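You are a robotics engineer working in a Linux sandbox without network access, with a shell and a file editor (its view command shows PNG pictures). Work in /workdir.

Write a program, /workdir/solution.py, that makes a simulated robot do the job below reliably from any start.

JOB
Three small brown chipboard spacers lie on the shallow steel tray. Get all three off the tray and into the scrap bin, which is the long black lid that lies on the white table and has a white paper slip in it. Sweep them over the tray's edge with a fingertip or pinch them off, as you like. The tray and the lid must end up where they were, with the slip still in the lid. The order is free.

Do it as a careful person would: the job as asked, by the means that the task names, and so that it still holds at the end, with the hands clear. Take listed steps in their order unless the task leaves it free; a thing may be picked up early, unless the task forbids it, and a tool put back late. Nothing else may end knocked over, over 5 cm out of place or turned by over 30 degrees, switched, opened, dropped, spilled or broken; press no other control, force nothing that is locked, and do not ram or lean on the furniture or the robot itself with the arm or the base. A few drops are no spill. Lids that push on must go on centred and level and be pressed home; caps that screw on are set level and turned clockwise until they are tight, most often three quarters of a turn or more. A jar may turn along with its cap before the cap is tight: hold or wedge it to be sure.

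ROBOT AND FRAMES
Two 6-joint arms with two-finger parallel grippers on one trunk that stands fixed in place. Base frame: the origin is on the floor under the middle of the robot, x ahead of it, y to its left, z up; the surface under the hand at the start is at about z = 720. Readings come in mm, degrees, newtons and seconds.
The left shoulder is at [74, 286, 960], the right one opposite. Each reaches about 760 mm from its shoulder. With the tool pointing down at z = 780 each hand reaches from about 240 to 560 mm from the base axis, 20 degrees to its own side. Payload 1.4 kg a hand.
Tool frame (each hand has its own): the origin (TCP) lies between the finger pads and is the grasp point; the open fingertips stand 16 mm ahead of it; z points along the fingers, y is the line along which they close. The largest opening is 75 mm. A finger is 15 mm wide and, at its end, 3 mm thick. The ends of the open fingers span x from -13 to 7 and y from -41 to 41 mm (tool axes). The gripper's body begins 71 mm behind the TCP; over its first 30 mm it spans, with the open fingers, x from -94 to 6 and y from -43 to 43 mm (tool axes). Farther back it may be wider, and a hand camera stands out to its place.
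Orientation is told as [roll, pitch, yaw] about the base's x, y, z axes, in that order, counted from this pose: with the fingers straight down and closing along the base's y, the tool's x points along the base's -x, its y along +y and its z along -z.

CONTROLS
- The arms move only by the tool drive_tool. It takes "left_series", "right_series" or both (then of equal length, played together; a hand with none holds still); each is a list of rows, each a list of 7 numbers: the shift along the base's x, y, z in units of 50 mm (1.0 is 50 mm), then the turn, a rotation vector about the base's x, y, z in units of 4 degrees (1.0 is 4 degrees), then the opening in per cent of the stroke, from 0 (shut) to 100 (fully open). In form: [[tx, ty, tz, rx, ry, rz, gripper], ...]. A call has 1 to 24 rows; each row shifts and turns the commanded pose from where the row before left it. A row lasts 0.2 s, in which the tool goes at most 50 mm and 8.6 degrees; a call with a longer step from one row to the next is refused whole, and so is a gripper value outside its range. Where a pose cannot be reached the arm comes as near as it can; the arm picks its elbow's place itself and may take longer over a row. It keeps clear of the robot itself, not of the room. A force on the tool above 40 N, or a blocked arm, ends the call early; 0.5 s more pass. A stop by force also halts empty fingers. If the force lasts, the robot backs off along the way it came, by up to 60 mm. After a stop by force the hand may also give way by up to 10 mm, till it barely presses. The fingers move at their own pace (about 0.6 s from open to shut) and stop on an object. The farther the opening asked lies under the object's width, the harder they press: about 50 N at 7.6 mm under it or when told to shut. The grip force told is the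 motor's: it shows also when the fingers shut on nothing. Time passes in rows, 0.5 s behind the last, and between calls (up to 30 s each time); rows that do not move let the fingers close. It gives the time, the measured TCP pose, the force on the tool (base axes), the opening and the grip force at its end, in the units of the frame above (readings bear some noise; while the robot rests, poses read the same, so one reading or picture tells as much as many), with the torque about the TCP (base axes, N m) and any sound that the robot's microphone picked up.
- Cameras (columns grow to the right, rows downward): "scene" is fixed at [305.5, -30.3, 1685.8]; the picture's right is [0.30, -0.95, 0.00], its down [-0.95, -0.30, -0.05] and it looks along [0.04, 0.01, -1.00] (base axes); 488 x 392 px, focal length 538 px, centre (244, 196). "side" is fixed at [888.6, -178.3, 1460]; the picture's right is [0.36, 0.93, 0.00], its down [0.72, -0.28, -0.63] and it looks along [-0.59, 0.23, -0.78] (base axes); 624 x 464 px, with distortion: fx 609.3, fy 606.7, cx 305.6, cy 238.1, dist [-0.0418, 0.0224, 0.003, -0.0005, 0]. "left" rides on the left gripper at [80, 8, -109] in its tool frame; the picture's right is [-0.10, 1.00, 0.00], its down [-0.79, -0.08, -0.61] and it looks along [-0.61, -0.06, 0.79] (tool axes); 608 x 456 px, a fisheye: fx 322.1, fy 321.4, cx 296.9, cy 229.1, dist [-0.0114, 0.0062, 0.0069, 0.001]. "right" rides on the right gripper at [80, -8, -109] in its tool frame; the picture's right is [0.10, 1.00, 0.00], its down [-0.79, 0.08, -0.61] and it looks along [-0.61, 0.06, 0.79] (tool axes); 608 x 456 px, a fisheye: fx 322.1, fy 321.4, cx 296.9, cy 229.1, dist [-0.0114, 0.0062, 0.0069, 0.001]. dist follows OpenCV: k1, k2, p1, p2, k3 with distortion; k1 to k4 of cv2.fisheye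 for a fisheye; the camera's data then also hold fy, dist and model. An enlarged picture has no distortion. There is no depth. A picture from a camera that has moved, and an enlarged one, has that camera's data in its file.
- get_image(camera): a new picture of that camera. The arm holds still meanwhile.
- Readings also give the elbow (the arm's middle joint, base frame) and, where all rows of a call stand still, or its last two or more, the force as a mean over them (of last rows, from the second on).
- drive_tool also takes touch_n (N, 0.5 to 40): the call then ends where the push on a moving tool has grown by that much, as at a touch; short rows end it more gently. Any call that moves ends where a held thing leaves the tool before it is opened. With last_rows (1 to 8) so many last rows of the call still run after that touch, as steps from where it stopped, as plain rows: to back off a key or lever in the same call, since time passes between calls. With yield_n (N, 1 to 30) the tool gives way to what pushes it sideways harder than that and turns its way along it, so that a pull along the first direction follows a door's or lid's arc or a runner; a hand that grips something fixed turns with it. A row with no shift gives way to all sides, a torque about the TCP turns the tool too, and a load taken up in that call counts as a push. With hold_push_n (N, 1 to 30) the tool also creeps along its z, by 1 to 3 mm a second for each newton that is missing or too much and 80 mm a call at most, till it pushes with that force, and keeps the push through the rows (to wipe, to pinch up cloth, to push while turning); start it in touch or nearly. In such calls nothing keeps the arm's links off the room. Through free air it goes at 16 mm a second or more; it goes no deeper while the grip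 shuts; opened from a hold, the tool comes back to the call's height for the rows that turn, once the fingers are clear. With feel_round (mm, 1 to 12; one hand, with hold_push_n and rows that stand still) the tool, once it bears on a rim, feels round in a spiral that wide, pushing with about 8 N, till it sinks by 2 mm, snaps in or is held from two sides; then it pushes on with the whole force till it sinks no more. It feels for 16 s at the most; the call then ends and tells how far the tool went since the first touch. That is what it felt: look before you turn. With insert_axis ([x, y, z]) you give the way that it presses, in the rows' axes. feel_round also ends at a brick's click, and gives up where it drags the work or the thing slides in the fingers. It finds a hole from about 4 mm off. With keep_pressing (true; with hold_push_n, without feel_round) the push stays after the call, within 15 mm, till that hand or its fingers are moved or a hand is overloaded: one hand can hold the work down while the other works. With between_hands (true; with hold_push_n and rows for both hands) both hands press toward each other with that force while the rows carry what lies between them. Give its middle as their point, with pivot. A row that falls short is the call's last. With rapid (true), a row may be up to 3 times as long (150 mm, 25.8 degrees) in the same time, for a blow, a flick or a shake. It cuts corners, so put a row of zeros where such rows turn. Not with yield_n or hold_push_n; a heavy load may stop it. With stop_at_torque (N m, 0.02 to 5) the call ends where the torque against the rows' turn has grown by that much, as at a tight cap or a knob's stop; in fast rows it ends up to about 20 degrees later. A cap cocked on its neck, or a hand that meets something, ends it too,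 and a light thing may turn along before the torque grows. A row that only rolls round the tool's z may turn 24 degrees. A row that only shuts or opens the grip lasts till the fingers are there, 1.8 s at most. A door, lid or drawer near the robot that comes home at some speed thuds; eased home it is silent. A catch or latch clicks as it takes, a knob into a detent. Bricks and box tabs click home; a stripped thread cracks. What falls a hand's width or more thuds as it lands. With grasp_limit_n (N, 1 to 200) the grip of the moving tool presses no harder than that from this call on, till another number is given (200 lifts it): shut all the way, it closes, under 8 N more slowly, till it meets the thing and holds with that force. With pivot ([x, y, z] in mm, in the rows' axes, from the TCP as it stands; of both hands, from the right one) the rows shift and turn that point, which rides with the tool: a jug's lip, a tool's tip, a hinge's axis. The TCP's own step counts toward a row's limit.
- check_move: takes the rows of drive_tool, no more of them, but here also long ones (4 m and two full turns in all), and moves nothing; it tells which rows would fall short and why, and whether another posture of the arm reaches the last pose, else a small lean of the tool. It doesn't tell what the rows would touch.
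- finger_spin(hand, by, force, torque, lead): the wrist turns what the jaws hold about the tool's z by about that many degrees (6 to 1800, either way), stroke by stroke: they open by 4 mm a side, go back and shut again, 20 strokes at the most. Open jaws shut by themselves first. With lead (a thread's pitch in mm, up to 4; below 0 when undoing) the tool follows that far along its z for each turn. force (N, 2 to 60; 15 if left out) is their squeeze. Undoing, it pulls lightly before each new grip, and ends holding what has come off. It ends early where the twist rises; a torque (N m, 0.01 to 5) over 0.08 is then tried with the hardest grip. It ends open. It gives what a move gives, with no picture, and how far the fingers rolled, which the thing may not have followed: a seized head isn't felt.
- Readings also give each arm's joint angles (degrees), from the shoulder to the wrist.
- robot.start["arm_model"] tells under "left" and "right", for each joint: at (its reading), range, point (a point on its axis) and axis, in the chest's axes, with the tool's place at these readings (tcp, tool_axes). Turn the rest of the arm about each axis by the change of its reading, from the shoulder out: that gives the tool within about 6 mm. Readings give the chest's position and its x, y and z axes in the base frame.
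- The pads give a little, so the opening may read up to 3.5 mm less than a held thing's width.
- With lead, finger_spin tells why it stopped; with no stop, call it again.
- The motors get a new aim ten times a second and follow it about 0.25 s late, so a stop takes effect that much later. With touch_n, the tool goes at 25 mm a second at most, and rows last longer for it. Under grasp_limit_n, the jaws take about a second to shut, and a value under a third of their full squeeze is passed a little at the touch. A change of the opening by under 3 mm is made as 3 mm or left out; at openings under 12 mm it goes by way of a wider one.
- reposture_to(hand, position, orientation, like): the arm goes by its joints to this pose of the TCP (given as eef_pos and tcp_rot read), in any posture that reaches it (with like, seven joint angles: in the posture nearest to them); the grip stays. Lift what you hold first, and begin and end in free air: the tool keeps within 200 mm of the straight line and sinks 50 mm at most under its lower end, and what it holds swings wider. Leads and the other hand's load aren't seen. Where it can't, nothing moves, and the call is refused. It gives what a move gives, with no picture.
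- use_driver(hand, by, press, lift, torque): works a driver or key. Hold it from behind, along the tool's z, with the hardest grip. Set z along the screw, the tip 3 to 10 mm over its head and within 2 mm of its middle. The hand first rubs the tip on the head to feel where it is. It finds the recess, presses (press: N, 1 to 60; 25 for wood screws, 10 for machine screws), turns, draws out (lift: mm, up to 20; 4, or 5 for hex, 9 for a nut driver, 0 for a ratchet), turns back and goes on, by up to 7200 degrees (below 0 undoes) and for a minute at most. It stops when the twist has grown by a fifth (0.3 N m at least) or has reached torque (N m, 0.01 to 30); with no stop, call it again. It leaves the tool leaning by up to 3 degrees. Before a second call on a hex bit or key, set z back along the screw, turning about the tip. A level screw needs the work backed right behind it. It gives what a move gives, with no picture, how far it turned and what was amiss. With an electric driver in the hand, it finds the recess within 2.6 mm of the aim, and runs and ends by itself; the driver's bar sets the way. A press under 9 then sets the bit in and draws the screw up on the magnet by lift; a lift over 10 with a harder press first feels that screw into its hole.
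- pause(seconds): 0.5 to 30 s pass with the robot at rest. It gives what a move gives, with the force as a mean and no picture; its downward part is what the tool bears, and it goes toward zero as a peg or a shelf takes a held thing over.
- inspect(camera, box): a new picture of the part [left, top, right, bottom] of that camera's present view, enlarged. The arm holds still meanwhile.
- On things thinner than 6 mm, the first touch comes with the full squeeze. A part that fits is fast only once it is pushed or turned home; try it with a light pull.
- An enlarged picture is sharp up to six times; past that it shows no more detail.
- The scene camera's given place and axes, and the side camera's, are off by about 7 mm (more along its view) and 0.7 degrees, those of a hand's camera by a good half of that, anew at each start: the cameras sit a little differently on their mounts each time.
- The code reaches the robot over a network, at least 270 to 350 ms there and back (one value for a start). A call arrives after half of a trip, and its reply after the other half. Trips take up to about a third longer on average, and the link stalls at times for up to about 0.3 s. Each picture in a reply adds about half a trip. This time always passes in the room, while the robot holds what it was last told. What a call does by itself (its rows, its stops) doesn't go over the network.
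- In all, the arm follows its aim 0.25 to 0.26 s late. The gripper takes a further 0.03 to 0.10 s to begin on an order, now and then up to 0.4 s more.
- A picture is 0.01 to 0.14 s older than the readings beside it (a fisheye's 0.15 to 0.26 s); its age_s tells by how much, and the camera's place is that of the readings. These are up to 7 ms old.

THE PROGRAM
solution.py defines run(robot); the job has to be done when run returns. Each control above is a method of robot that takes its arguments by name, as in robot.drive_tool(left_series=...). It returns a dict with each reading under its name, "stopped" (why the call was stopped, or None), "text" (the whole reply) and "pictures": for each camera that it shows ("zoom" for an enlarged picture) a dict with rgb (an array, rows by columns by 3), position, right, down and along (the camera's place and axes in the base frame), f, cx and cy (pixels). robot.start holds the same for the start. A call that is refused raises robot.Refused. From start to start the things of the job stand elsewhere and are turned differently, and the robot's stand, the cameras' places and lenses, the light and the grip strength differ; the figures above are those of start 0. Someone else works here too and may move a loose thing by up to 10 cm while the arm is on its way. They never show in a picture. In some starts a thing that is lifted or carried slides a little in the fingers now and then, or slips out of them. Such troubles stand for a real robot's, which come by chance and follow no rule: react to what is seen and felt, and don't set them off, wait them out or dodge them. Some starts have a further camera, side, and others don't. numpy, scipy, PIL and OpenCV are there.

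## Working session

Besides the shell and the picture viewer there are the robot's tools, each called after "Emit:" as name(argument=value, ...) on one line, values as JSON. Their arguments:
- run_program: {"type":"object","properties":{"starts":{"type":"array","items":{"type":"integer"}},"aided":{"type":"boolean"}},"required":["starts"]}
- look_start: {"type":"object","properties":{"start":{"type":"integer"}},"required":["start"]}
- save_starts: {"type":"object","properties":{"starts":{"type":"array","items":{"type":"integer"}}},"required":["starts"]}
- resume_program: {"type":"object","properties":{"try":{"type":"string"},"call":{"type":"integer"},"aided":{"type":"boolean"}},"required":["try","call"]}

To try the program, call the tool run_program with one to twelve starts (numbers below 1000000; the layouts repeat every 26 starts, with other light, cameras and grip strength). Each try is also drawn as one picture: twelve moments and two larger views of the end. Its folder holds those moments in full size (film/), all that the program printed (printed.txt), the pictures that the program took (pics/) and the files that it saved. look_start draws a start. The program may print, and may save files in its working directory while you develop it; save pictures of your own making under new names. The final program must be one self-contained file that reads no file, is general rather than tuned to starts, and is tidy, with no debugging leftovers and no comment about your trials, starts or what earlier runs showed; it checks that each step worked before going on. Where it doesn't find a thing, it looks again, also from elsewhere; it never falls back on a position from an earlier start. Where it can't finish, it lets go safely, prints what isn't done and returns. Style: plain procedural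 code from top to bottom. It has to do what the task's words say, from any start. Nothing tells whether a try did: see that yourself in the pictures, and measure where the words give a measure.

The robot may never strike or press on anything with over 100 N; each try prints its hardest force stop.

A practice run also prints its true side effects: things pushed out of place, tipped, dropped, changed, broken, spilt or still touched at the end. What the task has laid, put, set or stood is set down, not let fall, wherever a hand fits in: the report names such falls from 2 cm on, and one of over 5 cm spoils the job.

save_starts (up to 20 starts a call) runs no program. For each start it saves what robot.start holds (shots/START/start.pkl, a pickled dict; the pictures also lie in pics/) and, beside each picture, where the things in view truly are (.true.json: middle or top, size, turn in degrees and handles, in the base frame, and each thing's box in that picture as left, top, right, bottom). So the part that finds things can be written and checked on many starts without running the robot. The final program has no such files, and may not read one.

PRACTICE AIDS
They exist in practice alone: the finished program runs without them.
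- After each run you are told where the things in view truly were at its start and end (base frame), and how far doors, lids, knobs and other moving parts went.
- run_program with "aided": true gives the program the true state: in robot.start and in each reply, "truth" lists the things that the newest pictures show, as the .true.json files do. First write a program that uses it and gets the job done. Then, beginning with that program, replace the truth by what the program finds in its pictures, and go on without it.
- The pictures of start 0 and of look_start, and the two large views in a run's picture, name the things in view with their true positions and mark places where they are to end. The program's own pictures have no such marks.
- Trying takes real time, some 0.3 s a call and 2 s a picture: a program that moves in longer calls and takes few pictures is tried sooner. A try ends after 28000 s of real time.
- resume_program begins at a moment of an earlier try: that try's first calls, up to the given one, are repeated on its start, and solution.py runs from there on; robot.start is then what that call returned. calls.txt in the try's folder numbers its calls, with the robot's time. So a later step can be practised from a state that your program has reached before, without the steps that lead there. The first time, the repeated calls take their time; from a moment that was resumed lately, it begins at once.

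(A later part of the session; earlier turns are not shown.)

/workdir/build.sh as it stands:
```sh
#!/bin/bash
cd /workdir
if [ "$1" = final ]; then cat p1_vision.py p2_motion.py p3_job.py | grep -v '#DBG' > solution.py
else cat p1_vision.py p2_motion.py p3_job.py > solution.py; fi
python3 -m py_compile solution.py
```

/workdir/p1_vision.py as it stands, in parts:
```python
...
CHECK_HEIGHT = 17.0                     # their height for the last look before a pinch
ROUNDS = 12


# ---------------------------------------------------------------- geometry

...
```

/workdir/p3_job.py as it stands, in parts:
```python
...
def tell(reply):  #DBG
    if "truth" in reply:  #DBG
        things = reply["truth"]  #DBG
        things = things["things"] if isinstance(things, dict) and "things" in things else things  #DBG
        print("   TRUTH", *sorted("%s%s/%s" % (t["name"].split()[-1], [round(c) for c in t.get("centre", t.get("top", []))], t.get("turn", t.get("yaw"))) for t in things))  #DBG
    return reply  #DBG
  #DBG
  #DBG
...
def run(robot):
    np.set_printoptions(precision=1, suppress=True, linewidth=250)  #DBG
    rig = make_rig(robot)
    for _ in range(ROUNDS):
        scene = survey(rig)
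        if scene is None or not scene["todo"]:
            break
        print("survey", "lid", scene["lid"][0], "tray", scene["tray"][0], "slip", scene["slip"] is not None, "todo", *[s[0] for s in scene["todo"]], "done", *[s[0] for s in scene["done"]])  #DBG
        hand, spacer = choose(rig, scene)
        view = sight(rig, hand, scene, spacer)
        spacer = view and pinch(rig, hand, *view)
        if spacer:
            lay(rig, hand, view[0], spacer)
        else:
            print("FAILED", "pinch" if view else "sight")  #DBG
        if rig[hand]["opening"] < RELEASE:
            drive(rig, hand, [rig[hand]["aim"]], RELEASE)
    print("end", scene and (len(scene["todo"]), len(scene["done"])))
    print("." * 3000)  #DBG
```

```bash
cd /workdir && python3 - <<'E'
s=open('p3_job.py').read()
a=s.index('        print("   TRUTH"'); b=s.index('\n',a)
s=s[:a]+'''        print("   TRUTH", *sorted("%s%s/%s%s" % (t["name"].split()[-1], str([round(c) for c in t["centre"]]).replace(" ", ""), round(t.get("yaw", 0)), "/tilt%s" % t["tilt"] if t.get("tilt") else "") for t in things if "pack" not in t["name"]))  #DBG'''+s[b:]
open('p3_job.py','w').write(s)
E
./build.sh; cat > summ.py <<'E'
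import sys,glob,re
for d in sorted(glob.glob('/workdir/runs/%s_start*'%sys.argv[1]),key=lambda d:int(d.split('start')[1])):
    t=open(d+'/printed.txt').read().split('\n')
    print('==',d.split('/')[-1])
    pat=sys.argv[2] if len(sys.argv)>2 else 'FAILED|^end|Traceback|Error|stop|LOST'
    for l in t:
        if re.search(pat,l): print('  ',l[:int(sys.argv[3]) if len(sys.argv)>3 else 200])
E
```

```text
(no output)
```

Emit:
run_program(starts=[2,3,4,5,6,7,8,9,10,11,12,13], aided=true)

```text
start 2: the program ran to its end; ended at 161 s after 93 calls; force stops 0; side effects: none; picture: runs/009_start2/film.png
truly, at the start (base frame, mm): chipboard offcut middle [563.0, -202.0, 782.0], turned -158.0 degrees; long black lid middle [441.0, -63.0, 748.0], turned -158.0 degrees; chipboard offcut middle [507.0, -225.0, 782.0], turned -158.0 degrees; chipboard offcut middle [452.0, -247.0, 782.0], turned -158.0 degrees; white paper slip middle [370.0, -24.0, 725.0], its own corners [[376.0, 27.0, 724.0], [330.0, 8.0, 724.0], [364.0, -75.0, 724.0], [410.0, -57.0, 724.0]], 100% lying open; steel glue dish middle [507.0, -225.0, 783.0], turned 112.0 degrees; empty tape core middle [500.0, -385.0, 729.0], turned 90.0 degrees
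truly, at the end (base frame, mm): chipboard offcut middle [428.0, -7.0, 729.0], turned -157.0 degrees; long black lid middle [441.0, -63.0, 748.0], turned -158.0 degrees; chipboard offcut middle [483.0, -131.0, 726.0], turned -158.0 degrees; chipboard offcut middle [456.0, -64.0, 726.0], turned -158.0 degrees; empty tape core middle [500.0, -385.0, 729.0], turned 90.0 degrees; steel glue dish middle [509.0, -225.0, 783.0], turned 112.0 degrees
..............................................................................................................................................................................................................................................................................................................................................................................................................................................................................................................................................................................................................................................................................................................................................................................................................................................................................................................................................................................................................................................................................................................................................................................................................................................................................................................................................................................................................................................................................................................................................................................................................................................................................................................................................................................................................................................................................................................................................................................................................................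.....................................................................................................................................................................................................................................................................................................................................................................................................................................................................................................................................................................

start 3: the program ran to its end; ended at 165 s after 95 calls; force stops 0; side effects: none; picture: runs/009_start3/film.png
truly, at the start (base frame, mm): chipboard offcut middle [318.0, 31.0, 782.0], turned 88.0 degrees; long black lid middle [494.0, 86.0, 748.0], turned 89.0 degrees; chipboard offcut middle [319.0, 91.0, 782.0], turned 88.0 degrees; chipboard offcut middle [321.0, 151.0, 782.0], turned 88.0 degrees; steel glue dish middle [319.0, 91.0, 783.0], turned -1.0 degrees; white paper slip middle [558.0, 135.0, 725.0], its own corners [[602.0, 109.0, 724.0], [603.0, 159.0, 724.0], [514.0, 161.0, 724.0], [512.0, 111.0, 724.0]], 100% lying open; empty tape core middle [450.0, -366.0, 729.0], turned 90.0 degrees
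truly, at the end (base frame, mm): chipboard offcut middle [428.0, 64.0, 726.0], turned 86.0 degrees; long black lid middle [494.0, 84.0, 748.0], turned 88.0 degrees; chipboard offcut middle [424.0, 117.0, 726.0], turned 88.0 degrees; chipboard offcut middle [513.0, 64.0, 726.0], turned 91.0 degrees; empty tape core middle [450.0, -366.0, 729.0], turned 90.0 degrees
..............................................................................................................................................................................................................................................................................................................................................................................................................................................................................................................................................................................................................................................................................................................................................................................................................................................................................................................................................................................................................................................................................................................................................................................................................................................................................................................................................................................................................................................................................................................................................................................................................................................................................................................................................................................................................................................................................................................................................................................................................................................................................................................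.....................................................................................................................................................................................................................................................................................................................................................................................................................................................................................

start 4: the program ran to its end; ended at 176 s after 96 calls; force stops 0; side effects: none; picture: runs/009_start4/film.png
truly, at the start (base frame, mm): chipboard offcut middle [407.0, 59.0, 782.0], turned -20.0 degrees; long black lid middle [403.0, -126.0, 748.0], turned -20.0 degrees; chipboard offcut middle [463.0, 38.0, 782.0], turned -20.0 degrees; chipboard offcut middle [520.0, 17.0, 782.0], turned -20.0 degrees; steel glue dish middle [463.0, 38.0, 783.0], turned -110.0 degrees; white paper slip middle [429.0, -202.0, 725.0], its own corners [[390.0, -236.0, 724.0], [437.0, -253.0, 724.0], [468.0, -169.0, 724.0], [421.0, -151.0, 724.0]], 100% lying open; empty tape core middle [450.0, -413.0, 729.0], turned 90.0 degrees
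truly, at the end (base frame, mm): chipboard offcut middle [437.0, -87.0, 726.0], turned -24.0 degrees; long black lid middle [403.0, -125.0, 748.0], turned -20.0 degrees; chipboard offcut middle [400.0, -51.0, 726.0], turned -25.0 degrees; chipboard offcut middle [364.0, -131.0, 726.0], turned -24.0 degrees; empty tape core middle [450.0, -413.0, 729.0], turned 90.0 degrees; white paper slip middle [428.0, -202.0, 725.0], its own corners [[389.0, -235.0, 724.0], [436.0, -253.0, 724.0], [467.0, -168.0, 724.0], [421.0, -151.0, 724.0]], 100% lying open
..................................................................................................................................................................................................................................................................................................................................................................................................................................................................................................................................................................................................................................................................................................................................................................................................................................................................................................................................................................................................................................................................................................................................................................................................................................................................................................................................................................................................................................................................................................................................................................................................................................................................................................................................................................................................................................................................................................................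.................................................................................................................................................................................................................................................................................................................................................................................................................................................................................................................................................................................................................................................................................

start 5: the program ran to its end; ended at 153 s after 91 calls; force stops 0; side effects: none; picture: runs/009_start5/film.png
truly, at the start (base frame, mm): chipboard offcut middle [363.0, 112.0, 782.0], turned -1.0 degrees; long black lid middle [419.0, -64.0, 748.0], turned -1.0 degrees; chipboard offcut middle [423.0, 111.0, 782.0], turned -1.0 degrees; chipboard offcut middle [483.0, 110.0, 782.0], turned -1.0 degrees; steel glue dish middle [423.0, 111.0, 783.0], turned -91.0 degrees; white paper slip middle [468.0, -127.0, 725.0], its own corners [[443.0, -172.0, 724.0], [493.0, -173.0, 724.0], [494.0, -83.0, 724.0], [444.0, -82.0, 724.0]], 100% lying open; empty tape core middle [450.0, -380.0, 729.0], turned 90.0 degrees
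truly, at the end (base frame, mm): chipboard offcut middle [442.0, 6.0, 726.0], turned 0.0 degrees; long black lid middle [419.0, -64.0, 748.0], turned -1.0 degrees; chipboard offcut middle [392.0, 14.0, 726.0], turned 0.0 degrees; chipboard offcut middle [388.0, -64.0, 726.0], turned 0.0 degrees; empty tape core middle [450.0, -380.0, 729.0], turned 90.0 degrees
.................................................................................................................................................................................................................................................................................................................................................................................................................................................................................................................................................................................................................................................................................................................................................................................................................................................................................................................................................................................................................................................................................................................................................................................................................................................................................................................................................................................................................................................................................................................................................................................................................................................................................................................................................................................................................................................................................................................................................................................................................................................................................................................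..................................................................................................................................................................................................................................................................................................................................................................................................................................................................................

start 6: the program ran to its end; ended at 162 s after 98 calls; force stops 0; side effects: none; picture: runs/009_start6/film.png
truly, at the start (base frame, mm): chipboard offcut middle [471.0, 251.0, 782.0], turned -26.0 degrees; long black lid middle [449.0, 67.0, 748.0], turned -26.0 degrees; chipboard offcut middle [525.0, 225.0, 782.0], turned -26.0 degrees; chipboard offcut middle [579.0, 198.0, 782.0], turned -26.0 degrees; white paper slip middle [467.0, -11.0, 725.0], its own corners [[425.0, -41.0, 724.0], [470.0, -63.0, 724.0], [510.0, 18.0, 724.0], [465.0, 40.0, 724.0]], 100% lying open; steel glue dish middle [525.0, 225.0, 783.0], turned -116.0 degrees; empty tape core middle [450.0, -214.0, 729.0], turned 90.0 degrees
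truly, at the end (base frame, mm): chipboard offcut middle [411.0, 70.0, 726.0], turned -26.0 degrees; long black lid middle [448.0, 68.0, 748.0], turned -26.0 degrees; chipboard offcut middle [494.0, 123.0, 726.0], turned -25.0 degrees; chipboard offcut middle [457.0, 151.0, 726.0], turned -25.0 degrees; empty tape core middle [450.0, -214.0, 729.0], turned 90.0 degrees
.........................................................................................................................................................................................................................................................................................................................................................................................................................................................................................................................................................................................................................................................................................................................................................................................................................................................................................................................................................................................................................................................................................................................................................................................................................................................................................................................................................................................................................................................................................................................................................................................................................................................................................................................................................................................................................................................................................................................................................................................................................................................................................................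..........................................................................................................................................................................................................................................................................................................................................................................................................................................................................................

start 7: the program ran to its end; ended at 157 s after 92 calls; force stops 0; side effects: none; picture: runs/009_start7/film.png
truly, at the start (base frame, mm): chipboard offcut middle [398.0, -56.0, 782.0], turned 168.0 degrees; long black lid middle [377.0, 127.0, 748.0], turned 168.0 degrees; chipboard offcut middle [340.0, -44.0, 782.0], turned 168.0 degrees; chipboard offcut middle [281.0, -31.0, 782.0], turned 168.0 degrees; white paper slip middle [341.0, 199.0, 725.0], its own corners [[375.0, 238.0, 724.0], [326.0, 248.0, 724.0], [307.0, 160.0, 724.0], [355.0, 150.0, 724.0]], 100% lying open; steel glue dish middle [340.0, -44.0, 783.0], turned 78.0 degrees; empty tape core middle [501.0, -220.0, 729.0], turned 90.0 degrees
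truly, at the end (base frame, mm): chipboard offcut middle [359.0, 141.0, 726.0], turned 169.0 degrees; long black lid middle [376.0, 127.0, 748.0], turned 168.0 degrees; chipboard offcut middle [335.0, 63.0, 726.0], turned 170.0 degrees; chipboard offcut middle [385.0, 54.0, 726.0], turned -170.0 degrees; white paper slip middle [340.0, 199.0, 725.0], its own corners [[374.0, 238.0, 724.0], [325.0, 249.0, 724.0], [305.0, 161.0, 724.0], [354.0, 150.0, 724.0]], 100% lying open
..............................................................................................................................................................................................................................................................................................................................................................................................................................................................................................................................................................................................................................................................................................................................................................................................................................................................................................................................................................................................................................................................................................................................................................................................................................................................................................................................................................................................................................................................................................................................................................................................................................................................................................................................................................................................................................................................................................................................................................................................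.....................................................................................................................................................................................................................................................................................................................................................................................................................................................................................................................................................................................................

start 8: the program ran to its end; ended at 164 s after 103 calls; force stops 0; side effects: none; picture: runs/009_start8/film.png
truly, at the start (base frame, mm): chipboard offcut middle [328.0, 311.0, 782.0], turned 8.0 degrees; long black lid middle [412.0, 147.0, 748.0], turned 8.0 degrees; chipboard offcut middle [387.0, 320.0, 782.0], turned 8.0 degrees; chipboard offcut middle [446.0, 329.0, 782.0], turned 8.0 degrees; steel glue dish middle [387.0, 320.0, 783.0], turned -82.0 degrees; white paper slip middle [471.0, 92.0, 725.0], its own corners [[453.0, 44.0, 724.0], [502.0, 51.0, 724.0], [489.0, 140.0, 724.0], [440.0, 133.0, 724.0]], 100% lying open; empty tape core middle [450.0, -169.0, 729.0], turned 90.0 degrees
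truly, at the end (base frame, mm): chipboard offcut middle [393.0, 129.0, 726.0], turned 6.0 degrees; long black lid middle [412.0, 147.0, 748.0], turned 8.0 degrees; chipboard offcut middle [435.0, 224.0, 726.0], turned 11.0 degrees; chipboard offcut middle [399.0, 210.0, 726.0], turned 10.0 degrees; steel glue dish middle [387.0, 321.0, 783.0], turned -82.0 degrees
.............................................................................................................................................................................................................................................................................................................................................................................................................................................................................................................................................................................................................................................................................................................................................................................................................................................................................................................................................................................................................................................................................................................................................................................................................................................................................................................................................................................................................................................................................................................................................................................................................................................................................................................................................................................................................................................................................................................................................................................................................................................................................................................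......................................................................................................................................................................................................................................................................................................................................................................................................................................................................................

start 9: the program ran to its end; ended at 170 s after 94 calls; force stops 0; side effects: none; picture: runs/009_start9/film.png
truly, at the start (base frame, mm): chipboard offcut middle [339.0, -94.0, 782.0], turned 116.0 degrees; long black lid middle [470.0, 36.0, 748.0], turned 116.0 degrees; chipboard offcut middle [313.0, -41.0, 782.0], turned 116.0 degrees; chipboard offcut middle [287.0, 13.0, 782.0], turned 116.0 degrees; steel glue dish middle [313.0, -41.0, 783.0], turned 26.0 degrees; white paper slip middle [504.0, 109.0, 725.0], its own corners [[555.0, 107.0, 724.0], [533.0, 151.0, 724.0], [453.0, 112.0, 724.0], [474.0, 67.0, 724.0]], 100% lying open; empty tape core middle [450.0, -338.0, 729.0], turned 90.0 degrees
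truly, at the end (base frame, mm): chipboard offcut middle [403.0, 26.0, 729.0], turned 118.0 degrees; long black lid middle [470.0, 36.0, 748.0], turned 116.0 degrees; chipboard offcut middle [409.0, 1.0, 726.0], turned 116.0 degrees; chipboard offcut middle [480.0, 59.0, 726.0], turned 117.0 degrees; empty tape core middle [450.0, -338.0, 729.0], turned 90.0 degrees
............................................................................................................................................................................................................................................................................................................................................................................................................................................................................................................................................................................................................................................................................................................................................................................................................................................................................................................................................................................................................................................................................................................................................................................................................................................................................................................................................................................................................................................................................................................................................................................................................................................................................................................................................................................................................................................................................................................................................................................................................................................................................................................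.......................................................................................................................................................................................................................................................................................................................................................................................................................................................................................

start 10: the program ran to its end; ended at 168 s after 95 calls; force stops 0; side effects: none; picture: runs/009_start10/film.png
truly, at the start (base frame, mm): chipboard offcut middle [493.0, -87.0, 782.0], turned -176.0 degrees; long black lid middle [419.0, 83.0, 748.0], turned -175.0 degrees; chipboard offcut middle [433.0, -91.0, 782.0], turned -176.0 degrees; chipboard offcut middle [373.0, -96.0, 782.0], turned -176.0 degrees; steel glue dish middle [433.0, -91.0, 783.0], turned 95.0 degrees; empty tape core middle [349.0, -220.0, 729.0], turned 90.0 degrees; white paper slip middle [364.0, 141.0, 725.0], its own corners [[385.0, 188.0, 724.0], [335.0, 184.0, 724.0], [342.0, 95.0, 724.0], [392.0, 98.0, 724.0]], 100% lying open
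truly, at the end (base frame, mm): chipboard offcut middle [430.0, 94.0, 726.0], turned -179.0 degrees; long black lid middle [419.0, 83.0, 748.0], turned -175.0 degrees; chipboard offcut middle [404.0, 18.0, 726.0], turned -177.0 degrees; chipboard offcut middle [447.0, 17.0, 726.0], turned -177.0 degrees; empty tape core middle [349.0, -220.0, 729.0], turned 90.0 degrees
.......................................................................................................................................................................................................................................................................................................................................................................................................................................................................................................................................................................................................................................................................................................................................................................................................................................................................................................................................................................................................................................................................................................................................................................................................................................................................................................................................................................................................................................................................................................................................................................................................................................................................................................................................................................................................................................................................................................................................................................................................................................................................................................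............................................................................................................................................................................................................................................................................................................................................................................................................................................................................................

start 11: the program ran to its end; ended at 186 s after 104 calls; force stops 0; side effects: none; picture: runs/009_start11/film.png
truly, at the start (base frame, mm): chipboard offcut middle [429.0, -87.0, 782.0], turned 107.0 degrees; long black lid middle [578.0, 22.0, 748.0], turned 107.0 degrees; chipboard offcut middle [411.0, -29.0, 782.0], turned 107.0 degrees; chipboard offcut middle [393.0, 28.0, 782.0], turned 107.0 degrees; steel glue dish middle [411.0, -29.0, 783.0], turned 17.0 degrees; empty tape core middle [450.0, -277.0, 729.0], turned 90.0 degrees; white paper slip middle [623.0, 89.0, 725.0], its own corners [[673.0, 79.0, 724.0], [658.0, 126.0, 724.0], [572.0, 100.0, 724.0], [587.0, 52.0, 724.0]], 100% lying open
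truly, at the end (base frame, mm): chipboard offcut middle [515.0, -22.0, 731.0], turned 111.0 degrees; long black lid middle [578.0, 22.0, 748.0], turned 107.0 degrees; chipboard offcut middle [503.0, 30.0, 726.0], turned 106.0 degrees; chipboard offcut middle [512.0, -21.0, 726.0], turned 109.0 degrees; empty tape core middle [450.0, -277.0, 729.0], turned 90.0 degrees
.........................................................................................................................................................................................................................................................................................................................................................................................................................................................................................................................................................................................................................................................................................................................................................................................................................................................................................................................................................................................................................................................................................................................................................................................................................................................................................................................................................................................................................................................................................................................................................................................................................................................................................................................................................................................................................................................................................................................................................................................................................................................................................................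..........................................................................................................................................................................................................................................................................................................................................................................................................................................................................................

start 12: the program ran to its end; ended at 165 s after 90 calls; force stops 0; side effects: none; picture: runs/009_start12/film.png
truly, at the start (base frame, mm): chipboard offcut middle [320.0, -101.0, 782.0], turned 115.0 degrees; long black lid middle [452.0, 28.0, 748.0], turned 115.0 degrees; chipboard offcut middle [294.0, -47.0, 782.0], turned 115.0 degrees; chipboard offcut middle [269.0, 7.0, 782.0], turned 115.0 degrees; steel glue dish middle [294.0, -47.0, 783.0], turned 25.0 degrees; white paper slip middle [487.0, 101.0, 725.0], its own corners [[538.0, 98.0, 724.0], [516.0, 143.0, 724.0], [435.0, 104.0, 724.0], [457.0, 59.0, 724.0]], 100% lying open; empty tape core middle [322.0, -270.0, 729.0], turned 90.0 degrees
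truly, at the end (base frame, mm): chipboard offcut middle [463.0, 15.0, 726.0], turned 118.0 degrees; long black lid middle [452.0, 28.0, 748.0], turned 116.0 degrees; chipboard offcut middle [400.0, -21.0, 726.0], turned 113.0 degrees; chipboard offcut middle [379.0, 19.0, 726.0], turned 114.0 degrees; empty tape core middle [322.0, -270.0, 729.0], turned 90.0 degrees
..........................................................................................................................................................................................................................................................................................................................................................................................................................................................................................................................................................................................................................................................................................................................................................................................................................................................................................................................................................................................................................................................................................................................................................................................................................................................................................................................................................................................................................................................................................................................................................................................................................................................................................................................................................................................................................................................................................................................................................................................................................................................................................................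.........................................................................................................................................................................................................................................................................................................................................................................................................................................................................................

start 13: the program ran to its end; ended at 154 s after 92 calls; force stops 0; side effects: none; picture: runs/009_start13/film.png
truly, at the start (base frame, mm): chipboard offcut middle [505.0, 383.0, 782.0], turned -46.0 degrees; long black lid middle [422.0, 218.0, 748.0], turned -46.0 degrees; chipboard offcut middle [547.0, 340.0, 782.0], turned -46.0 degrees; chipboard offcut middle [589.0, 297.0, 782.0], turned -46.0 degrees; white paper slip middle [413.0, 138.0, 725.0], its own corners [[363.0, 124.0, 724.0], [398.0, 89.0, 724.0], [462.0, 152.0, 724.0], [428.0, 187.0, 724.0]], 100% lying open; empty tape core middle [450.0, -167.0, 729.0], turned 90.0 degrees
truly, at the end (base frame, mm): chipboard offcut middle [375.0, 186.0, 726.0], turned -43.0 degrees; long black lid middle [425.0, 215.0, 748.0], turned -45.0 degrees; chipboard offcut middle [427.0, 243.0, 726.0], turned -44.0 degrees; chipboard offcut middle [464.0, 209.0, 726.0], turned -44.0 degrees; steel glue dish middle [552.0, 338.0, 783.0], turned -135.0 degrees
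................................................................................................................................................................................................................................................................................................................................................................................................................................................................................................................................................................................................................................................................................................................................................................................................................................................................................................................................................................................................................................................................................................................................................................................................................................................................................................................................................................................................................................................................................................................................................................................................................................................................................................................................................................................................................................................................................................................................................................................................................................................................................................................................................................................................................................................................................................................................................................................................................................................................................................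...................................................................................................
```

```bash
cd /workdir; python3 summ.py 009 'FAILED|^end|Traceback|Error|touch|laid|grip plan|lay plan|held|   off' 110 | head -330
```

```text
== 009_start2
      grip plan 0.0 0.0 0.0 54.0
      off [ 0.1 -0.3 20.9] twist [-0.  -0.1  0.3]
      touch -3.4
      held True [-0.2  0.   6.8] [ 0.4 -0.4 -0.1] tip [ 0.   2.7 16. ]
      lay plan 3.1 [ 483.8 -117.7  724. ] [-72. -24. -52.] [-0.2 -0.5  0.1]
      laid -1.0 [ 0.9  1.3 -1. ]
      grip plan 10.1 0.0 0.0 46.0
      off [-1.3 -2.6 19. ] twist [-0.2  0.1  0.5]
      touch -3.4
      held True [ 1.2 -0.   6.8] [ 0.4 -0.6  0.6] tip [ 0.   2.6 16. ]
      lay plan 5.6 [452.9 -50.2 724. ] [  0. -24. -52.] [-0.4 -0.6 -0.6]
      laid -0.3 [ 1.2  0.6 -0.3]
      grip plan 8.5 0.0 0.0 46.0
      off [-0.5 -0.5 19.2] twist [0.3 0.1 0.2]
      touch -2.9
      held True [-0.1 -0.   6.5] [ 0.  -0.4  0. ] tip [ 0.   2.9 16. ]
      lay plan 7.5 [425.   10.5 724. ] [ 72. -24. -52.] [-0.4 -0.2 -0. ]
      laid 2.2 [ 1.2 -0.5  2.2]
   end (0, 3)
== 009_start3
      grip plan 0.0 0.0 0.0 54.0
      off [ 3.7 -3.4 20. ] twist [ 0.7 -1.4 -0.4]
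      touch -1.6
      held True [-5.3  0.   5.7] [-0.2  1.2  0.8] tip [ 0.   0.1 16. ]
      lay plan 3.4 [432.8 122.  724. ] [-60.  24. -52.] [ 0.2 -1.2 -0.8]
      laid -1.7 [-0.   0.1 -1.7]
      grip plan 8.7 0.0 0.0 46.0
      off [-0.4 -5.5 21.5] twist [ 0.1 -0.2 -0.1]
      off [-0.3 -0.7 17.1] twist [ 0.   0.  -0.3]
      touch -1.8
      held True [-0.1  0.   6.1] [ 0.  -0.2  0.1] tip [ 0.  0. 16.]
      lay plan 3.6 [432.3  67.5 724. ] [-60. -24. -52.] [-0.   0.2 -0.1]
      laid -2.0 [-1.1  1.6 -2. ]
      grip plan 11.7 0.0 0.0 46.0
      off [ 3.5 -4.7 20.1] twist [ 0.1 -0.5 -0.2]
      off [ 0.4 -0.7 17.7] twist [-0.2 -0.  -0. ]
      touch -1.7
      held True [-0.3  0.   5.6] [-0.   0.1  0.2] tip [ 0.   0.4 16. ]
      lay plan 17.0 [513.2  70.3 732.2] [ 24.  -24.  -43.8] [  0.1 -16.1  -0.2]
      laid -3.5 [ 1.8 -1.5 -3.5]
   end (0, 3)
== 009_start4
      grip plan 0.0 0.0 0.0 54.0
      off [ 4.6  0.6 23.2] twist [ 0.6  0.6 -0.8]
      touch -3.6
      held True [-5.3  0.   7.7] [-1.1 -2.1  0.7] tip [ 0.  -0.9 16. ]
      lay plan 6.9 [399.4 -55.2 724. ] [-60. -24. -52.] [ 1.4 -1.9 -0.7]
      laid -1.6 [-0.4  1.5 -1.6]
      grip plan 15.5 0.0 -8.0 46.0
      off [-2.2  4.9 13. ] twist [-0.1  0.7  1.1]
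      off [ 2.9 -2.  24.8] twist [-0.1 -0.6 -0. ]
      touch 2.3
      held True [-1.8  0.   1.4] [-0.6  9.2  0.2] tip [ 0.  -2.9 16. ]
      lay plan 4.4 [437.6 -91.  726.9] [-48.   24.  -49.1] [ -5.1 -13.5 179.2]
      laid -3.8 [ 1.3  1.9 -3.8]
      grip plan 28.4 0.0 -20.0 46.0
      off [ 2.6  2.7 17.4] twist [-0.3  0.3  1.5]
      touch 4.5
      held True [-5.5 -0.   1.2] [-0.  18.3  0. ] tip [ 0.  -2.9 16. ]
      lay plan 6.0 [ 364.8 -133.7  728.5] [ 24.  -24.  -47.5] [-12.  -26.  177.7]
      laid -3.2 [ 1.3  1.3 -3.2]
   end (0, 3)
== 009_start5
      grip plan 0.0 0.0 0.0 54.0
      off [ 2.   1.7 20.4] twist [-0.2 -0.5 -0.1]
      touch -3.0
      held True [-3.2 -0.   7.5] [ 0.6 -1.5  0.4] tip [ 0.   0.2 16. ]
      lay plan 3.2 [394.5  -1.9 724. ] [-72. -24. -52.] [ 1.5  0.5 -0.4]
      laid -0.6 [-0.1 -1.7 -0.6]
      grip plan 9.2 0.0 0.0 46.0
      off [-0.2  3.6 20.4] twist [ 0.5 -0.4  0.2]
      touch -3.1
      held True [ 0.2 -0.   6.4] [-0.7  0.1  0.1] tip [ 0.  0. 16.]
      lay plan 3.6 [443.3  -8.2 724. ] [-72.  24. -52.] [-0.1 -0.7 -0.1]
      laid -1.0 [-0.4 -0.7 -1. ]
      grip plan 12.0 0.0 0.0 42.0
      off [ 1.7  1.7 20.5] twist [ 0.1 -0.2  0.3]
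      touch -2.8
      held True [-3.2  0.   7.1] [-0.3 -1.5 -0. ] tip [ 0.  0. 16.]
      lay plan 12.2 [388.  -82.5 726.1] [ 12.  -24.  -49.9] [-6.5  0.1  0. ]
      laid -0.4 [-0.7 -0.3 -0.4]
   end (0, 3)
== 009_start6
      grip plan 2.6 0.0 0.0 54.0
      off [-1.5  2.3 19.3] twist [ 0.1  0.1 -0.3]
      touch -1.8
      held True [ 1.6 -0.   5.8] [-0.4 -0.4 -0.3] tip [ 0.  -2.7 16. ]
      lay plan 3.2 [497.3 119.8 724. ] [-72.  24. -52.] [ 0.2 -0.5  0.3]
      laid -0.9 [-0.5 -0.8 -0.9]
      grip plan 11.2 0.0 0.0 46.0
      off [ 1.4 -3.9 17.9] twist [-0.4 -0.4  0.7]
      off [-0.2 -1.3 17.2] twist [ 0.   0.  -0.4]
      touch -1.8
      held True [-0.5 -0.   6. ] [-0.2 -0.1  0.6] tip [ 0.  -0.8 16. ]
      lay plan 5.7 [414.   72.3 724. ] [ 12. -24. -52.] [  0.4  -0.1 179.4]
      laid -1.0 [ 0.4 -1.1 -1. ]
      grip plan 23.0 0.0 12.0 46.0
      off [ 3.9  1.9 29.8] twist [ 0.3  0.5 -0.1]
      touch 0.5
      held True [-3.2 -0.   2.1] [ -0.8 -13.2  -0.8] tip [ 0.  -2.6 16. ]
      lay plan 10.9 [456.9 144.4 730.4] [-72.  -24.  -45.6] [ 4.3 -3.1  0.8]
      laid -6.9 [ 0.8 -0.9 -6.9]
   end (0, 3)
== 009_start7
      grip plan 0.0 0.0 0.0 54.0
      off [ 1.8 -0.6 19.7] twist [ 0.1 -0.1 -0. ]
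      touch 0.0
      held True [-3.4 -0.   3.9] [ 0.3 -1.3  0.1] tip [ 0.  -0.9 16. ]
      lay plan 4.3 [339.4  70.1 724.1] [-96.   24.  -51.9] [-1.3 -0.  -0.1]
      laid 4.6 [-2.2 -1.7  4.6]
      grip plan 8.0 0.0 0.0 46.0
      off [ 0.9 -0.7 17.9] twist [-0.2 -0.4  0.2]
      touch 0.4
      held True [-2.3 -0.   3.6] [ 0.6  0.6 -0.2] tip [ 0.  -0.6 16. ]
      lay plan 7.5 [386.5  60.7 724.4] [-96.  -24.  -51.6] [ 0.6 -0.6 20.2]
      laid 1.8 [ 0.2 -1.4  1.8]
      grip plan 17.6 0.0 -8.0 46.0
      off [ 4.1  2.  17.6] twist [ 0.2  0.5 -0.9]
      touch 2.6
      held True [-4.5 -0.   1.5] [-0.4  8.  -0.2] tip [ 0.  -3.4 16. ]
      lay plan 5.4 [356.2 141.5 727.2] [-36.   24.  -48.8] [  -2.3  -12.3 -179.4]
      laid -3.6 [ 2.2  0.2 -3.6]
   end (0, 3)
== 009_start8
      grip plan 0.0 0.0 0.0 54.0
      off [ 1.2  6.6 21.6] twist [ 0.6  0.1 -0.8]
      off [-0.2  0.9 16.8] twist [ 0.2  0.1 -0.2]
      touch -5.9
      held True [0.9 0.  9.3] [-0.1 -0.5 -0. ] tip [ 0.   0.8 16. ]
      lay plan 3.2 [433.2 222.4 724. ] [-72.  24. -52.] [ 0.5 -0.   0. ]
      laid -5.6 [ 0.9 -0.2 -5.6]
      grip plan 8.2 0.0 0.0 46.0
      off [ 1.6  3.8 21. ] twist [ 0.7 -0.1 -0.4]
      off [ 1.  -0.1 16.9] twist [ 0.1 -0.1 -0.2]
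      touch -5.6
      held True [-2.3 -0.   9.3] [-4.  -2.2  0.2] tip [ 0.   1.6 16. ]
      lay plan 4.5 [398.5 207.3 724. ] [-72. -12. -52.] [ 3.  -3.5 -0.2]
      laid -3.5 [ 0.1 -0.1 -3.5]
      grip plan 13.1 0.0 0.0 42.0
      off [ 1.8  4.7 18.5] twist [ 0.8 -0.3 -0.2]
      off [ 0.2  0.2 18.1] twist [ 0.3 -0.3 -0.2]
      touch -6.0
      held True [-0.5  0.   9. ] [-0.  -0.1 -0. ] tip [ 0.   0.9 16. ]
      lay plan 5.8 [391.6 126.4 724. ] [ 12. -24. -52.] [0.1 0.  0. ]
      laid -4.9 [-0.8 -0.6 -4.9]
   end (0, 3)
== 009_start9
      grip plan 0.0 0.0 0.0 54.0
      off [-1.7 -3.  17.6] twist [-0.8 -0.5 -0.6]
      touch -4.1
      held True [ 1.8 -0.   8.1] [ 0.3 -0.1  0.3] tip [ 0.  -0.1 16. ]
      lay plan 3.2 [410.9   5.  724. ] [-72. -24. -52.] [-0.3 -0.  -0.3]
      laid -1.1 [-0.8  1.5 -1.1]
      grip plan 8.5 0.0 0.0 46.0
      off [-3.5 -1.4 20.2] twist [-0.6  0.1 -0.7]
      touch -4.4
      held True [2.8 0.  8.1] [ 0.4 -0.4  0.2] tip [ 0.   0.1 16. ]
      lay plan 12.9 [477.5  61.9 724.4] [ 12.  -12.  -51.6] [ 3.8 -6.6 -0.2]
      laid -2.1 [ 2.8 -0.6 -2.1]
      grip plan 10.1 0.0 0.0 46.0
      off [ 6.4 -1.8 20.3] twist [-0.7 -0.7 -0.3]
      off [ 0.6  0.9 17.9] twist [ 0.2 -0.3  0.2]
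      touch -1.0
      held True [-1.5  0.   4.3] [-0.2  0.2  0.4] tip [ 0.  0. 16.]
      lay plan 19.9 [398.3  33.6 724. ] [-60.  24. -52.] [ 0.3 -0.1 -0.4]
      laid 4.4 [0.  0.2 4.4]
   end (0, 3)
== 009_start10
      grip plan 0.0 0.0 0.0 54.0
      off [ 0.5 -1.9 20.2] twist [-0.3  0.6  0.4]
      touch 0.4
      held True [-2.1  0.   3.4] [-0.4 -1.8  0.9] tip [ 0.  -3.5 16. ]
      lay plan 3.4 [402.4  27.3 724.5] [-60.   24.  -51.5] [-1.8  0.3 -0.9]
      laid 0.2 [-0.8 -0.2  0.2]
      grip plan 8.1 0.0 0.0 46.0
      off [ 1.2 -4.9 18.8] twist [ 0.1 -0.4  0.4]
      off [ 0.7  0.6 16.6] twist [-0.1 -0.   0.4]
      touch -0.1
      held True [-2.4  0.   3.6] [-0.3 -1.6  0.1] tip [ 0.  -3.6 16. ]
      lay plan 10.4 [450.6  26.2 729.5] [-60.  -24.  -46.5] [ 6.4  0.6 -0.1]
      laid -0.6 [-0.4  0.2 -0.6]
      grip plan 8.5 0.0 0.0 46.0
      off [-0.3  0.1 20.9] twist [ 0.  -0.4  0.3]
      touch 0.2
      held True [-1.4 -0.   3.8] [-0.2 -1.3  0.4] tip [ 0.  -3.6 16. ]
      lay plan 24.9 [426.7  99.2 734.2] [ 12.    0.  -41.8] [14.7  0.9 -0.4]
      laid -4.3 [ 3.1  4.4 -4.3]
   end (0, 3)
== 009_start11
      grip plan 0.1 0.0 0.0 54.0
      off [-5.  -2.3 17.6] twist [ 0.3 -0.2 -0.4]
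      touch -7.4
      held True [ 3.8  0.  10.9] [-0.1 -0.1  0.1] tip [ 0.   1.4 16. ]
      lay plan 15.5 [493.7  26.1 726. ] [-72.  24. -50.] [  4.9 -15.1  -0.1]
      laid -3.1 [ 0.6 -0.2 -3.1]
      grip plan 9.5 0.0 0.0 46.0
      off [ 0.1  4.9 19.5] twist [ 0.  -0.4  0.4]
      off [-2.9  1.6 12.8] twist [ 0.1  0.4 -0. ]
      touch 3.3
      held True [ 0.3 -0.   0.2] [0.2 0.1 0.1] tip [ 0.  -3.1 16. ]
      lay plan 14.4 [513.1 -20.6 737.2] [-72.  -24.  -38.8] [  4.5 -15.4  -0.1]
      laid -0.4 [-1.5 -2.1 -0.4]
      grip plan 12.0 0.0 0.0 42.0
      off [ 1.3  4.1 18.6] twist [ 0.3 -0.4  0.3]
      off [ 0.3  2.3 18.3] twist [0.1 0.  0.1]
      touch 3.2
      held True [0.1 0.  0.3] [-0.5  0.2 -0.3] tip [ 0.  -3.1 16. ]
      lay plan 39.4 [515.1 -21.6 737.2] [-72.  -24.  -38.8] [  5.3 -15.3   0.4]
      laid -2.7 [ 2.8  2.8 -2.7]
   end (0, 2)
== 009_start12
      grip plan 0.0 0.0 0.0 54.0
      off [ 3.1 -0.8 17.1] twist [-0.1 -0.6  0.5]
      touch -2.1
      held True [-3.2 -0.   6.1] [ 0.6  0.2 -0. ] tip [ 0.  0. 16.]
      lay plan 3.4 [399.9 -34.8 724. ] [-60. -24. -52.] [-0.5 -0.5  0. ]
      laid -0.8 [-0.5 -0.4 -0.8]
      grip plan 8.0 0.0 0.0 46.0
      off [ 2.9 -1.7 18.2] twist [-0.2 -0.   0.2]
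      touch -2.2
      held True [-3.3  0.   5.8] [0.7 0.1 0. ] tip [ 0.   0.1 16. ]
      lay plan 4.1 [377.6   6.5 724. ] [-60.  24. -52.] [-0.6 -0.4 -0. ]
      laid -3.0 [ 0.6  1.  -3. ]
      grip plan 12.0 0.0 0.0 42.0
      off [ 1.4 -1.9 20.3] twist [-0.1 -0.4 -0.2]
      touch -2.2
      held True [-1.1 -0.   5.9] [0.3 0.3 0. ] tip [ 0.   0.4 16. ]
      lay plan 5.9 [459.5   4.8 724. ] [ 12. -24. -52.] [-0.1 -0.4 -0. ]
      laid -2.7 [ 2.  -1.1 -2.7]
   end (0, 3)
== 009_start13
      grip plan 3.3 0.0 -4.0 54.0
      off [ 2.3 -0.1 19.8] twist [ 0.4 -0.6  0.2]
      touch 0.4
      held True [-2.9  0.   3.4] [-0.   4.9 -0.1] tip [ 0.   1.5 16. ]
      lay plan 4.4 [431.5 248.1 724.9] [-24.  -24.  -51.1] [   5.2    5.7 -179.8]
      laid -0.9 [-0.9 -0.1 -0.9]
      grip plan 7.9 0.0 0.0 50.0
      off [-1.7 -1.6 12.2] twist [ 0.4  0.4 -0.2]
      touch -0.1
      held True [-0.7  0.   3.5] [0.1 0.2 0.1] tip [ 0.   1.6 16. ]
      lay plan 7.0 [380.  184.2 724.5] [ 60.  -24.  -51.5] [ -0.3  -0.2 179.9]
      laid -0.7 [-0.6  0.5 -0.7]
      grip plan 24.7 0.0 -16.0 42.0
      off [-0.2  0.8 16.1] twist [ 0.5 -0.3  0.4]
      touch 1.8
      held True [-0.8 -0.   2.3] [-0.1 16.8  0. ] tip [ 0.   1.4 16. ]
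      lay plan 7.3 [468. 210. 726.] [-24.  24. -50.] [-17.2 -19.9 178. ]
      laid -1.1 [ 0.6  0.1 -1.1]
   end (0, 3)
```

```bash
cd /workdir && python3 - <<'E'
import glob,re,numpy as np
for d in sorted(glob.glob('runs/009_start*'),key=lambda d:int(d.split('start')[1])):
    t=open(d+'/printed.txt').read().split('\n')
    seen={}
    for l in t:
        if 'TRUTH' in l:
            for m in re.finditer(r'(\w+)\[(-?\d+),(-?\d+),(-?\d+)\]/(-?\d+)',l):
                if m[1]!='offcut': seen.setdefault(m[1],[]).append([int(m[k]) for k in range(2,6)])
    print(d,{k:np.ptp(np.array(v),axis=0).tolist() for k,v in seen.items()})
E
python3 summ.py 009 'hand:|sighted' 100 | awk '/==/{print;next} /sighted/{printf "\n  S"; next} {gsub(/ +/," "); printf " |%s",$0}' | sed 's/hand: //g'
```

```text
runs/009_start2 {'core': [0, 0, 0, 0], 'dish': [2, 0, 0, 0], 'lid': [0, 0, 0, 0], 'slip': [0, 1, 0, 0], 'tray': [0, 6, 280, 9]}
runs/009_start3 {'core': [0, 0, 0, 0], 'lid': [0, 2, 0, 1], 'dish': [2, 4, 0, 0], 'slip': [0, 2, 0, 0]}
runs/009_start4 {'core': [0, 0, 0, 0], 'lid': [0, 1, 0, 0], 'slip': [1, 0, 0, 0], 'dish': [3, 0, 0, 0]}
runs/009_start5 {'core': [0, 0, 0, 0], 'lid': [0, 0, 0, 0], 'dish': [1, 1, 0, 0], 'slip': [1, 0, 0, 0]}
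runs/009_start6 {'core': [0, 0, 0, 0], 'lid': [1, 1, 0, 0], 'dish': [1, 1, 0, 0], 'slip': [1, 1, 0, 0]}
runs/009_start7 {'lid': [1, 0, 0, 0], 'slip': [1, 0, 0, 0], 'core': [0, 0, 0, 0], 'dish': [0, 1, 0, 0]}
runs/009_start8 {'dish': [0, 1, 0, 0], 'lid': [0, 0, 0, 0], 'slip': [0, 0, 0, 0], 'core': [0, 0, 0, 0]}
runs/009_start9 {'core': [0, 0, 0, 0], 'lid': [0, 0, 0, 0], 'dish': [2, 1, 0, 1], 'slip': [0, 1, 0, 0]}
runs/009_start10 {'core': [0, 0, 0, 0], 'lid': [0, 0, 0, 0], 'dish': [0, 1, 0, 1], 'slip': [0, 0, 0, 0]}
runs/009_start11 {'core': [0, 0, 0, 0], 'lid': [0, 0, 0, 0], 'dish': [1, 1, 0, 0], 'slip': [0, 0, 0, 0]}
runs/009_start12 {'core': [0, 0, 0, 0], 'lid': [0, 0, 0, 1], 'dish': [2, 0, 0, 1], 'slip': [0, 0, 0, 0]}
runs/009_start13 {'dish': [5, 2, 0, 1], 'lid': [3, 3, 0, 1], 'slip': [4, 3, 0, 0], 'core': [0, 0, 0, 0]}
== 009_start2

  S | tray [1.2 0.6] 0.89 | lid [6.2 2.5] 0.25 | tray [7.3 1.2] 0.45 | lid [2.5 0.6] 0.45
  S | tray [2.5 1.2] 0.94 | lid [1.3 0.6] 0.37 | tray [33.2 5. ] 0.07 | lid [20. 2.5] 0.4
  S | tray [1.8 0.6] 0.86 | lid [2.5 0. ] 0.34 | tray [42.4 10. ] 0.01 | lid [16.3 1.2] 0.22== 009_start3

  S | tray [5.2 1.9] 0.89 | lid [1.3 2.5] 0.31 | tray [4. 1.9] 0.39 | lid [2.5 0. ] 0.47
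  S | tray [2.5 1.9] 0.97 | lid [1.3 0. ] 0.41 | tray [3.7 1.2] 0.35 | lid [2.5 0.6] 0.48
  S | tray [2.8 2.5] 0.89 | lid [1.2 0. ] 0.28 | tray [42.4 10. ] 0.01 | lid [0.2 5. ] 0.43== 009_start4

  S | tray [2.5 2.5] 0.95 | lid [1.2 4.4] 0.26 | tray [2.8 2.5] 0.34 | lid [2.5 1.9] 0.51
  S | tray [1.3 1.2] 0.92 | lid [3.7 0. ] 0.39 | tray [12.3 2.5] 0.36 | lid [7.5 0.6] 0.44
  S | tray [1.2 1.2] 0.96 | lid [1.3 2.5] 0.4 | tray [17.8 8.8] 0.3 | lid [20. 5.] 0.28== 009_start5

  S | tray [4.4 1.2] 0.89 | lid [0. 1.9] 0.25 | tray [7.9 1.2] 0.42 | lid [1.2 1.9] 0.46
  S | tray [1.6 0.6] 0.95 | lid [3.7 0. ] 0.39 | tray [4.5 1.9] 0.4 | lid [3.8 3.1] 0.44
  S | tray [4.5 0. ] 0.91 | lid [3.8 0.6] 0.35 | tray [42.4 10. ] 0.01 | lid [7.5 5. ] 0.35== 009_start6

  S | tray [2.5 0.6] 0.87 | lid [3.8 1.2] 0.21 | tray [4. 1.2] 0.43 | lid [3.8 1.9] 0.45
  S | tray [2.8 0.6] 0.96 | lid [0. 0.] 0.38 | tray [36.2 0.6] 0.25 | lid [17.5 1.3] 0.24
  S | tray [0. 1.2] 0.85 | lid [1.3 1.3] 0.46 | tray [7.4 2.5] 0.46 | lid [2.5 2.5] 0.44== 009_start7

  S | tray [1.8 0.6] 0.92 | lid [17.5 0.6] 0.18 | tray [3.8 0. ] 0.36 | lid [2.5 2.5] 0.44
  S | tray [3.9 1.9] 0.86 | lid [6.3 0. ] 0.35 | tray [13.1 10. ] 0.37 | lid [17.5 0. ] 0.2
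  S | tray [3.9 1.9] 0.98 | lid [10. 3.8] 0.34 | tray [25.2 0.6] 0.35 | lid [7.5 2.5] 0.36== 009_start8

  S | tray [2.9 1.9] 0.94 | lid [1.2 0. ] 0.31 | tray [7.5 4.4] 0.39 | lid [8.8 1.9] 0.45
  S | tray [5. 2.5] 0.87 | lid [0. 1.9] 0.35 | tray [8.2 3.8] 0.34 | lid [8.8 1.9] 0.46
  S | tray [6.9 1.9] 0.96 | lid [1.2 0. ] 0.41 | tray [42.4 10. ] 0.01 | lid [6.2 5. ] 0.3== 009_start9

  S | tray [5. 3.8] 0.88 | lid [8.8 3.1] 0.37 | tray [13.1 2.5] 0.4 | lid [2.5 0. ] 0.45
  S | tray [6.2 1.9] 0.9 | lid [8.8 3.1] 0.21 | tray [30.8 10. ] 0.04 | lid [8.7 5. ] 0.18
  S | tray [2.5 2.5] 0.95 | lid [2.5 2.5] 0.28 | tray [8. 1.9] 0.33 | lid [2.5 0. ] 0.47== 009_start10

  S | tray [6.9 1.9] 0.88 | lid [7.5 4.4] 0.2 | tray [3.4 2.5] 0.35 | lid [2.5 0.6] 0.45
  S | tray [4. 0.6] 0.86 | lid [1.3 0.6] 0.36 | tray [11.5 1.2] 0.38 | lid [2.5 1.9] 0.46
  S | tray [6.8 1.2] 0.92 | lid [2.5 0.6] 0.33 | tray [37.3 10. ] 0.06 | lid [16.2 5. ] 0.3== 009_start11

  S | tray [2.8 1.2] 0.91 | lid [0. 0.6] 0.29 | tray [3.9 1.9] 0.29 | lid [1.2 0.6] 0.49
  S | tray [4. 1.9] 0.84 | lid [0. 0.6] 0.36 | tray [5.2 3.1] 0.41 | lid [0. 1.2] 0.54
  S | tray [3.8 3.7] 0.91 | lid [5. 1.9] 0.3 | tray [3.8 2.5] 0.38 | lid [1.3 1.2] 0.56== 009_start12

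  S | tray [6.9 2.5] 0.95 | lid [1.3 1.2] 0.23 | tray [4. 3.1] 0.34 | lid [1.3 0.6] 0.47
  S | tray [2.5 3.1] 0.98 | lid [2.5 1.9] 0.42 | tray [2.8 1.9] 0.38 | lid [1.2 0. ] 0.45
  S | tray [3.9 3.1] 0.97 | lid [7.5 0.6] 0.38 | tray [42.4 10. ] 0.01 | lid [8.8 5. ] 0.29== 009_start13

  S | tray [2.7 1.9] 0.98 | lid [0.2 0. ] 0.36 | tray [17. 2.5] 0.29 | lid [12.5 3.8] 0.55
  S | tray [2.9 2.5] 0.99 | lid [3.8 1.9] 0.39 | tray [32.9 2.5] 0.26 | lid [20. 0.] 0.52
  S | tray [7.4 1.9] 1.0 | lid [2.5 0. ] 0.34 | tray [23.9 5. ] 0.36 | lid [2.5 3.1] 0.53
```

View /workdir/runs/009_start11/film.png

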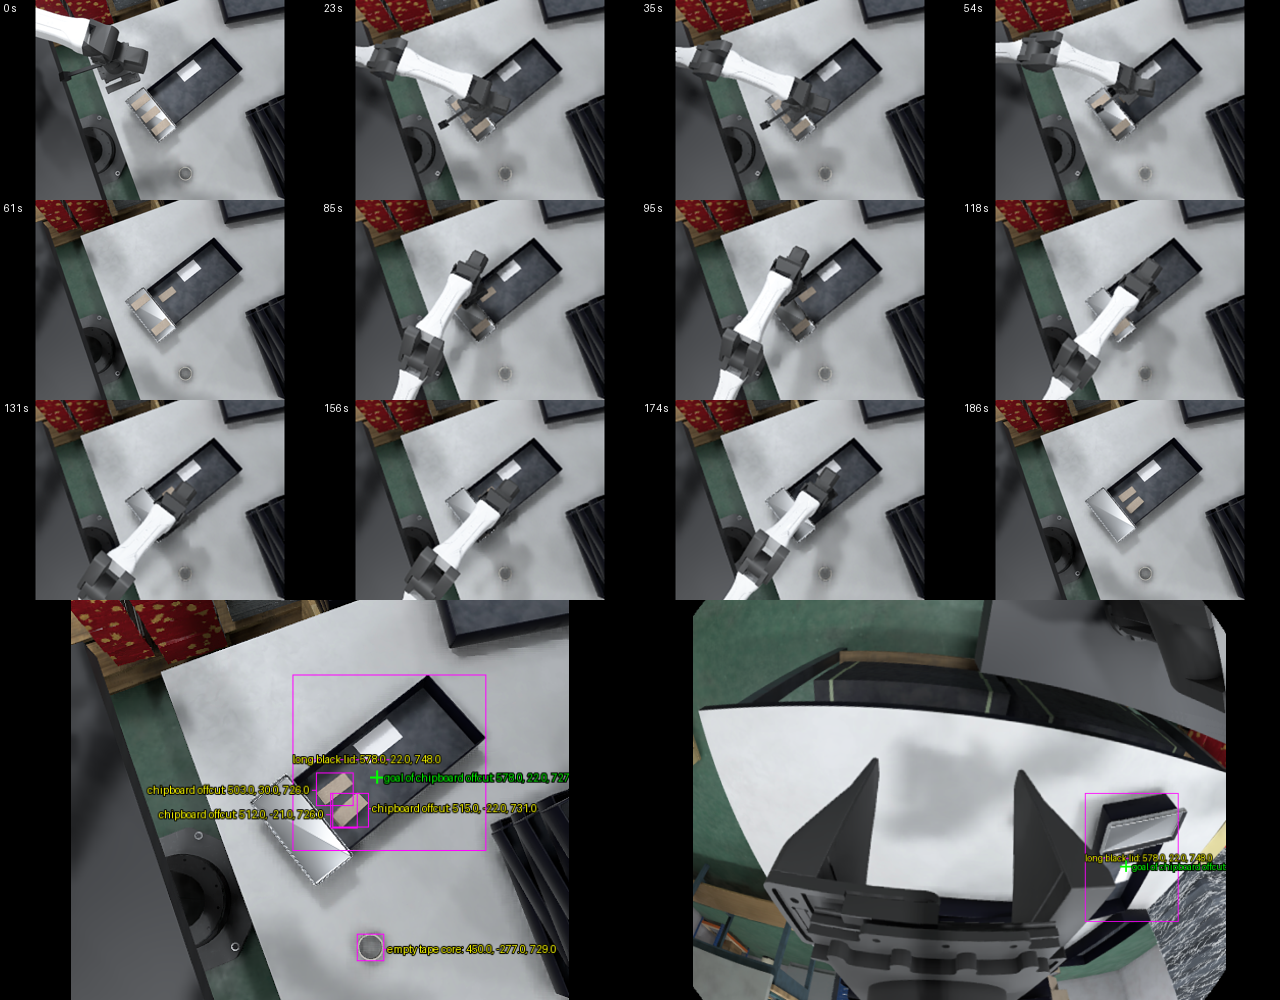

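```bash
cd /workdir && python3 - <<'E'
def sub(f,a,b):
    s=open(f).read(); assert s.count(a)==1,(f,a,s.count(a)); open(f,'w').write(s.replace(a,b))
sub('p3_job.py','''    print("." * 3000)  #DBG''','')
for f in('p1_vision.py','p2_motion.py','p3_job.py'):
    L=open(f).read().split('\n')
    L=[l.replace('print(','log(') if '#DBG' in l else l for l in L]
    open(f,'w').write('\n'.join(L))
sub('p1_vision.py','ROUNDS = 12\n','''ROUNDS = 12
def log(*a):  #DBG
    with open("log.txt", "a") as f: print(*a, file=f)  #DBG
''')
sub('summ.py',"t=open(d+'/printed.txt').read().split('\\n')","t=(open(d+'/log.txt').read()+open(d+'/printed.txt').read()).split('\\n')")
E
./build.sh; cat > moves.py <<'E'
import glob,re,sys,numpy as np
for d in sorted(glob.glob('runs/%s_start*'%sys.argv[1]),key=lambda d:int(d.split('start')[1])):
    t=open(d+'/log.txt').read().split('\n')
    seen={};first=None;odd=set()
    for l in t:
        if 'TRUTH' in l:
            ms=[(m[1],[int(m[k]) for k in range(2,6)]) for m in re.finditer(r'(\w+)\[(-?\d+),(-?\d+),(-?\d+)\]/(-?\d+)',l)]
            for n,v in ms:
                if n in('core','dish','lid','slip'): seen.setdefault(n,[]).append(v)
            sp=[v for n,v in ms if n=='offcut']
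            if first is None: first=np.array(sp)
            for v in sp:
                if 778<v[2]<795 and np.abs(first[:,:2]-v[:2]).max(1).min()>6: odd.add(tuple(v))
    print(d.split('/')[1],{k:int(np.ptp(np.array(v)[:,:2],axis=0).max()) for k,v in seen.items()},odd or '', 'FAILED x%d'%sum('FAILED' in l for l in t), 'side' if glob.glob(d+'/pics/000_side.png') else 'noside')
E
```

```text
(no output)
```

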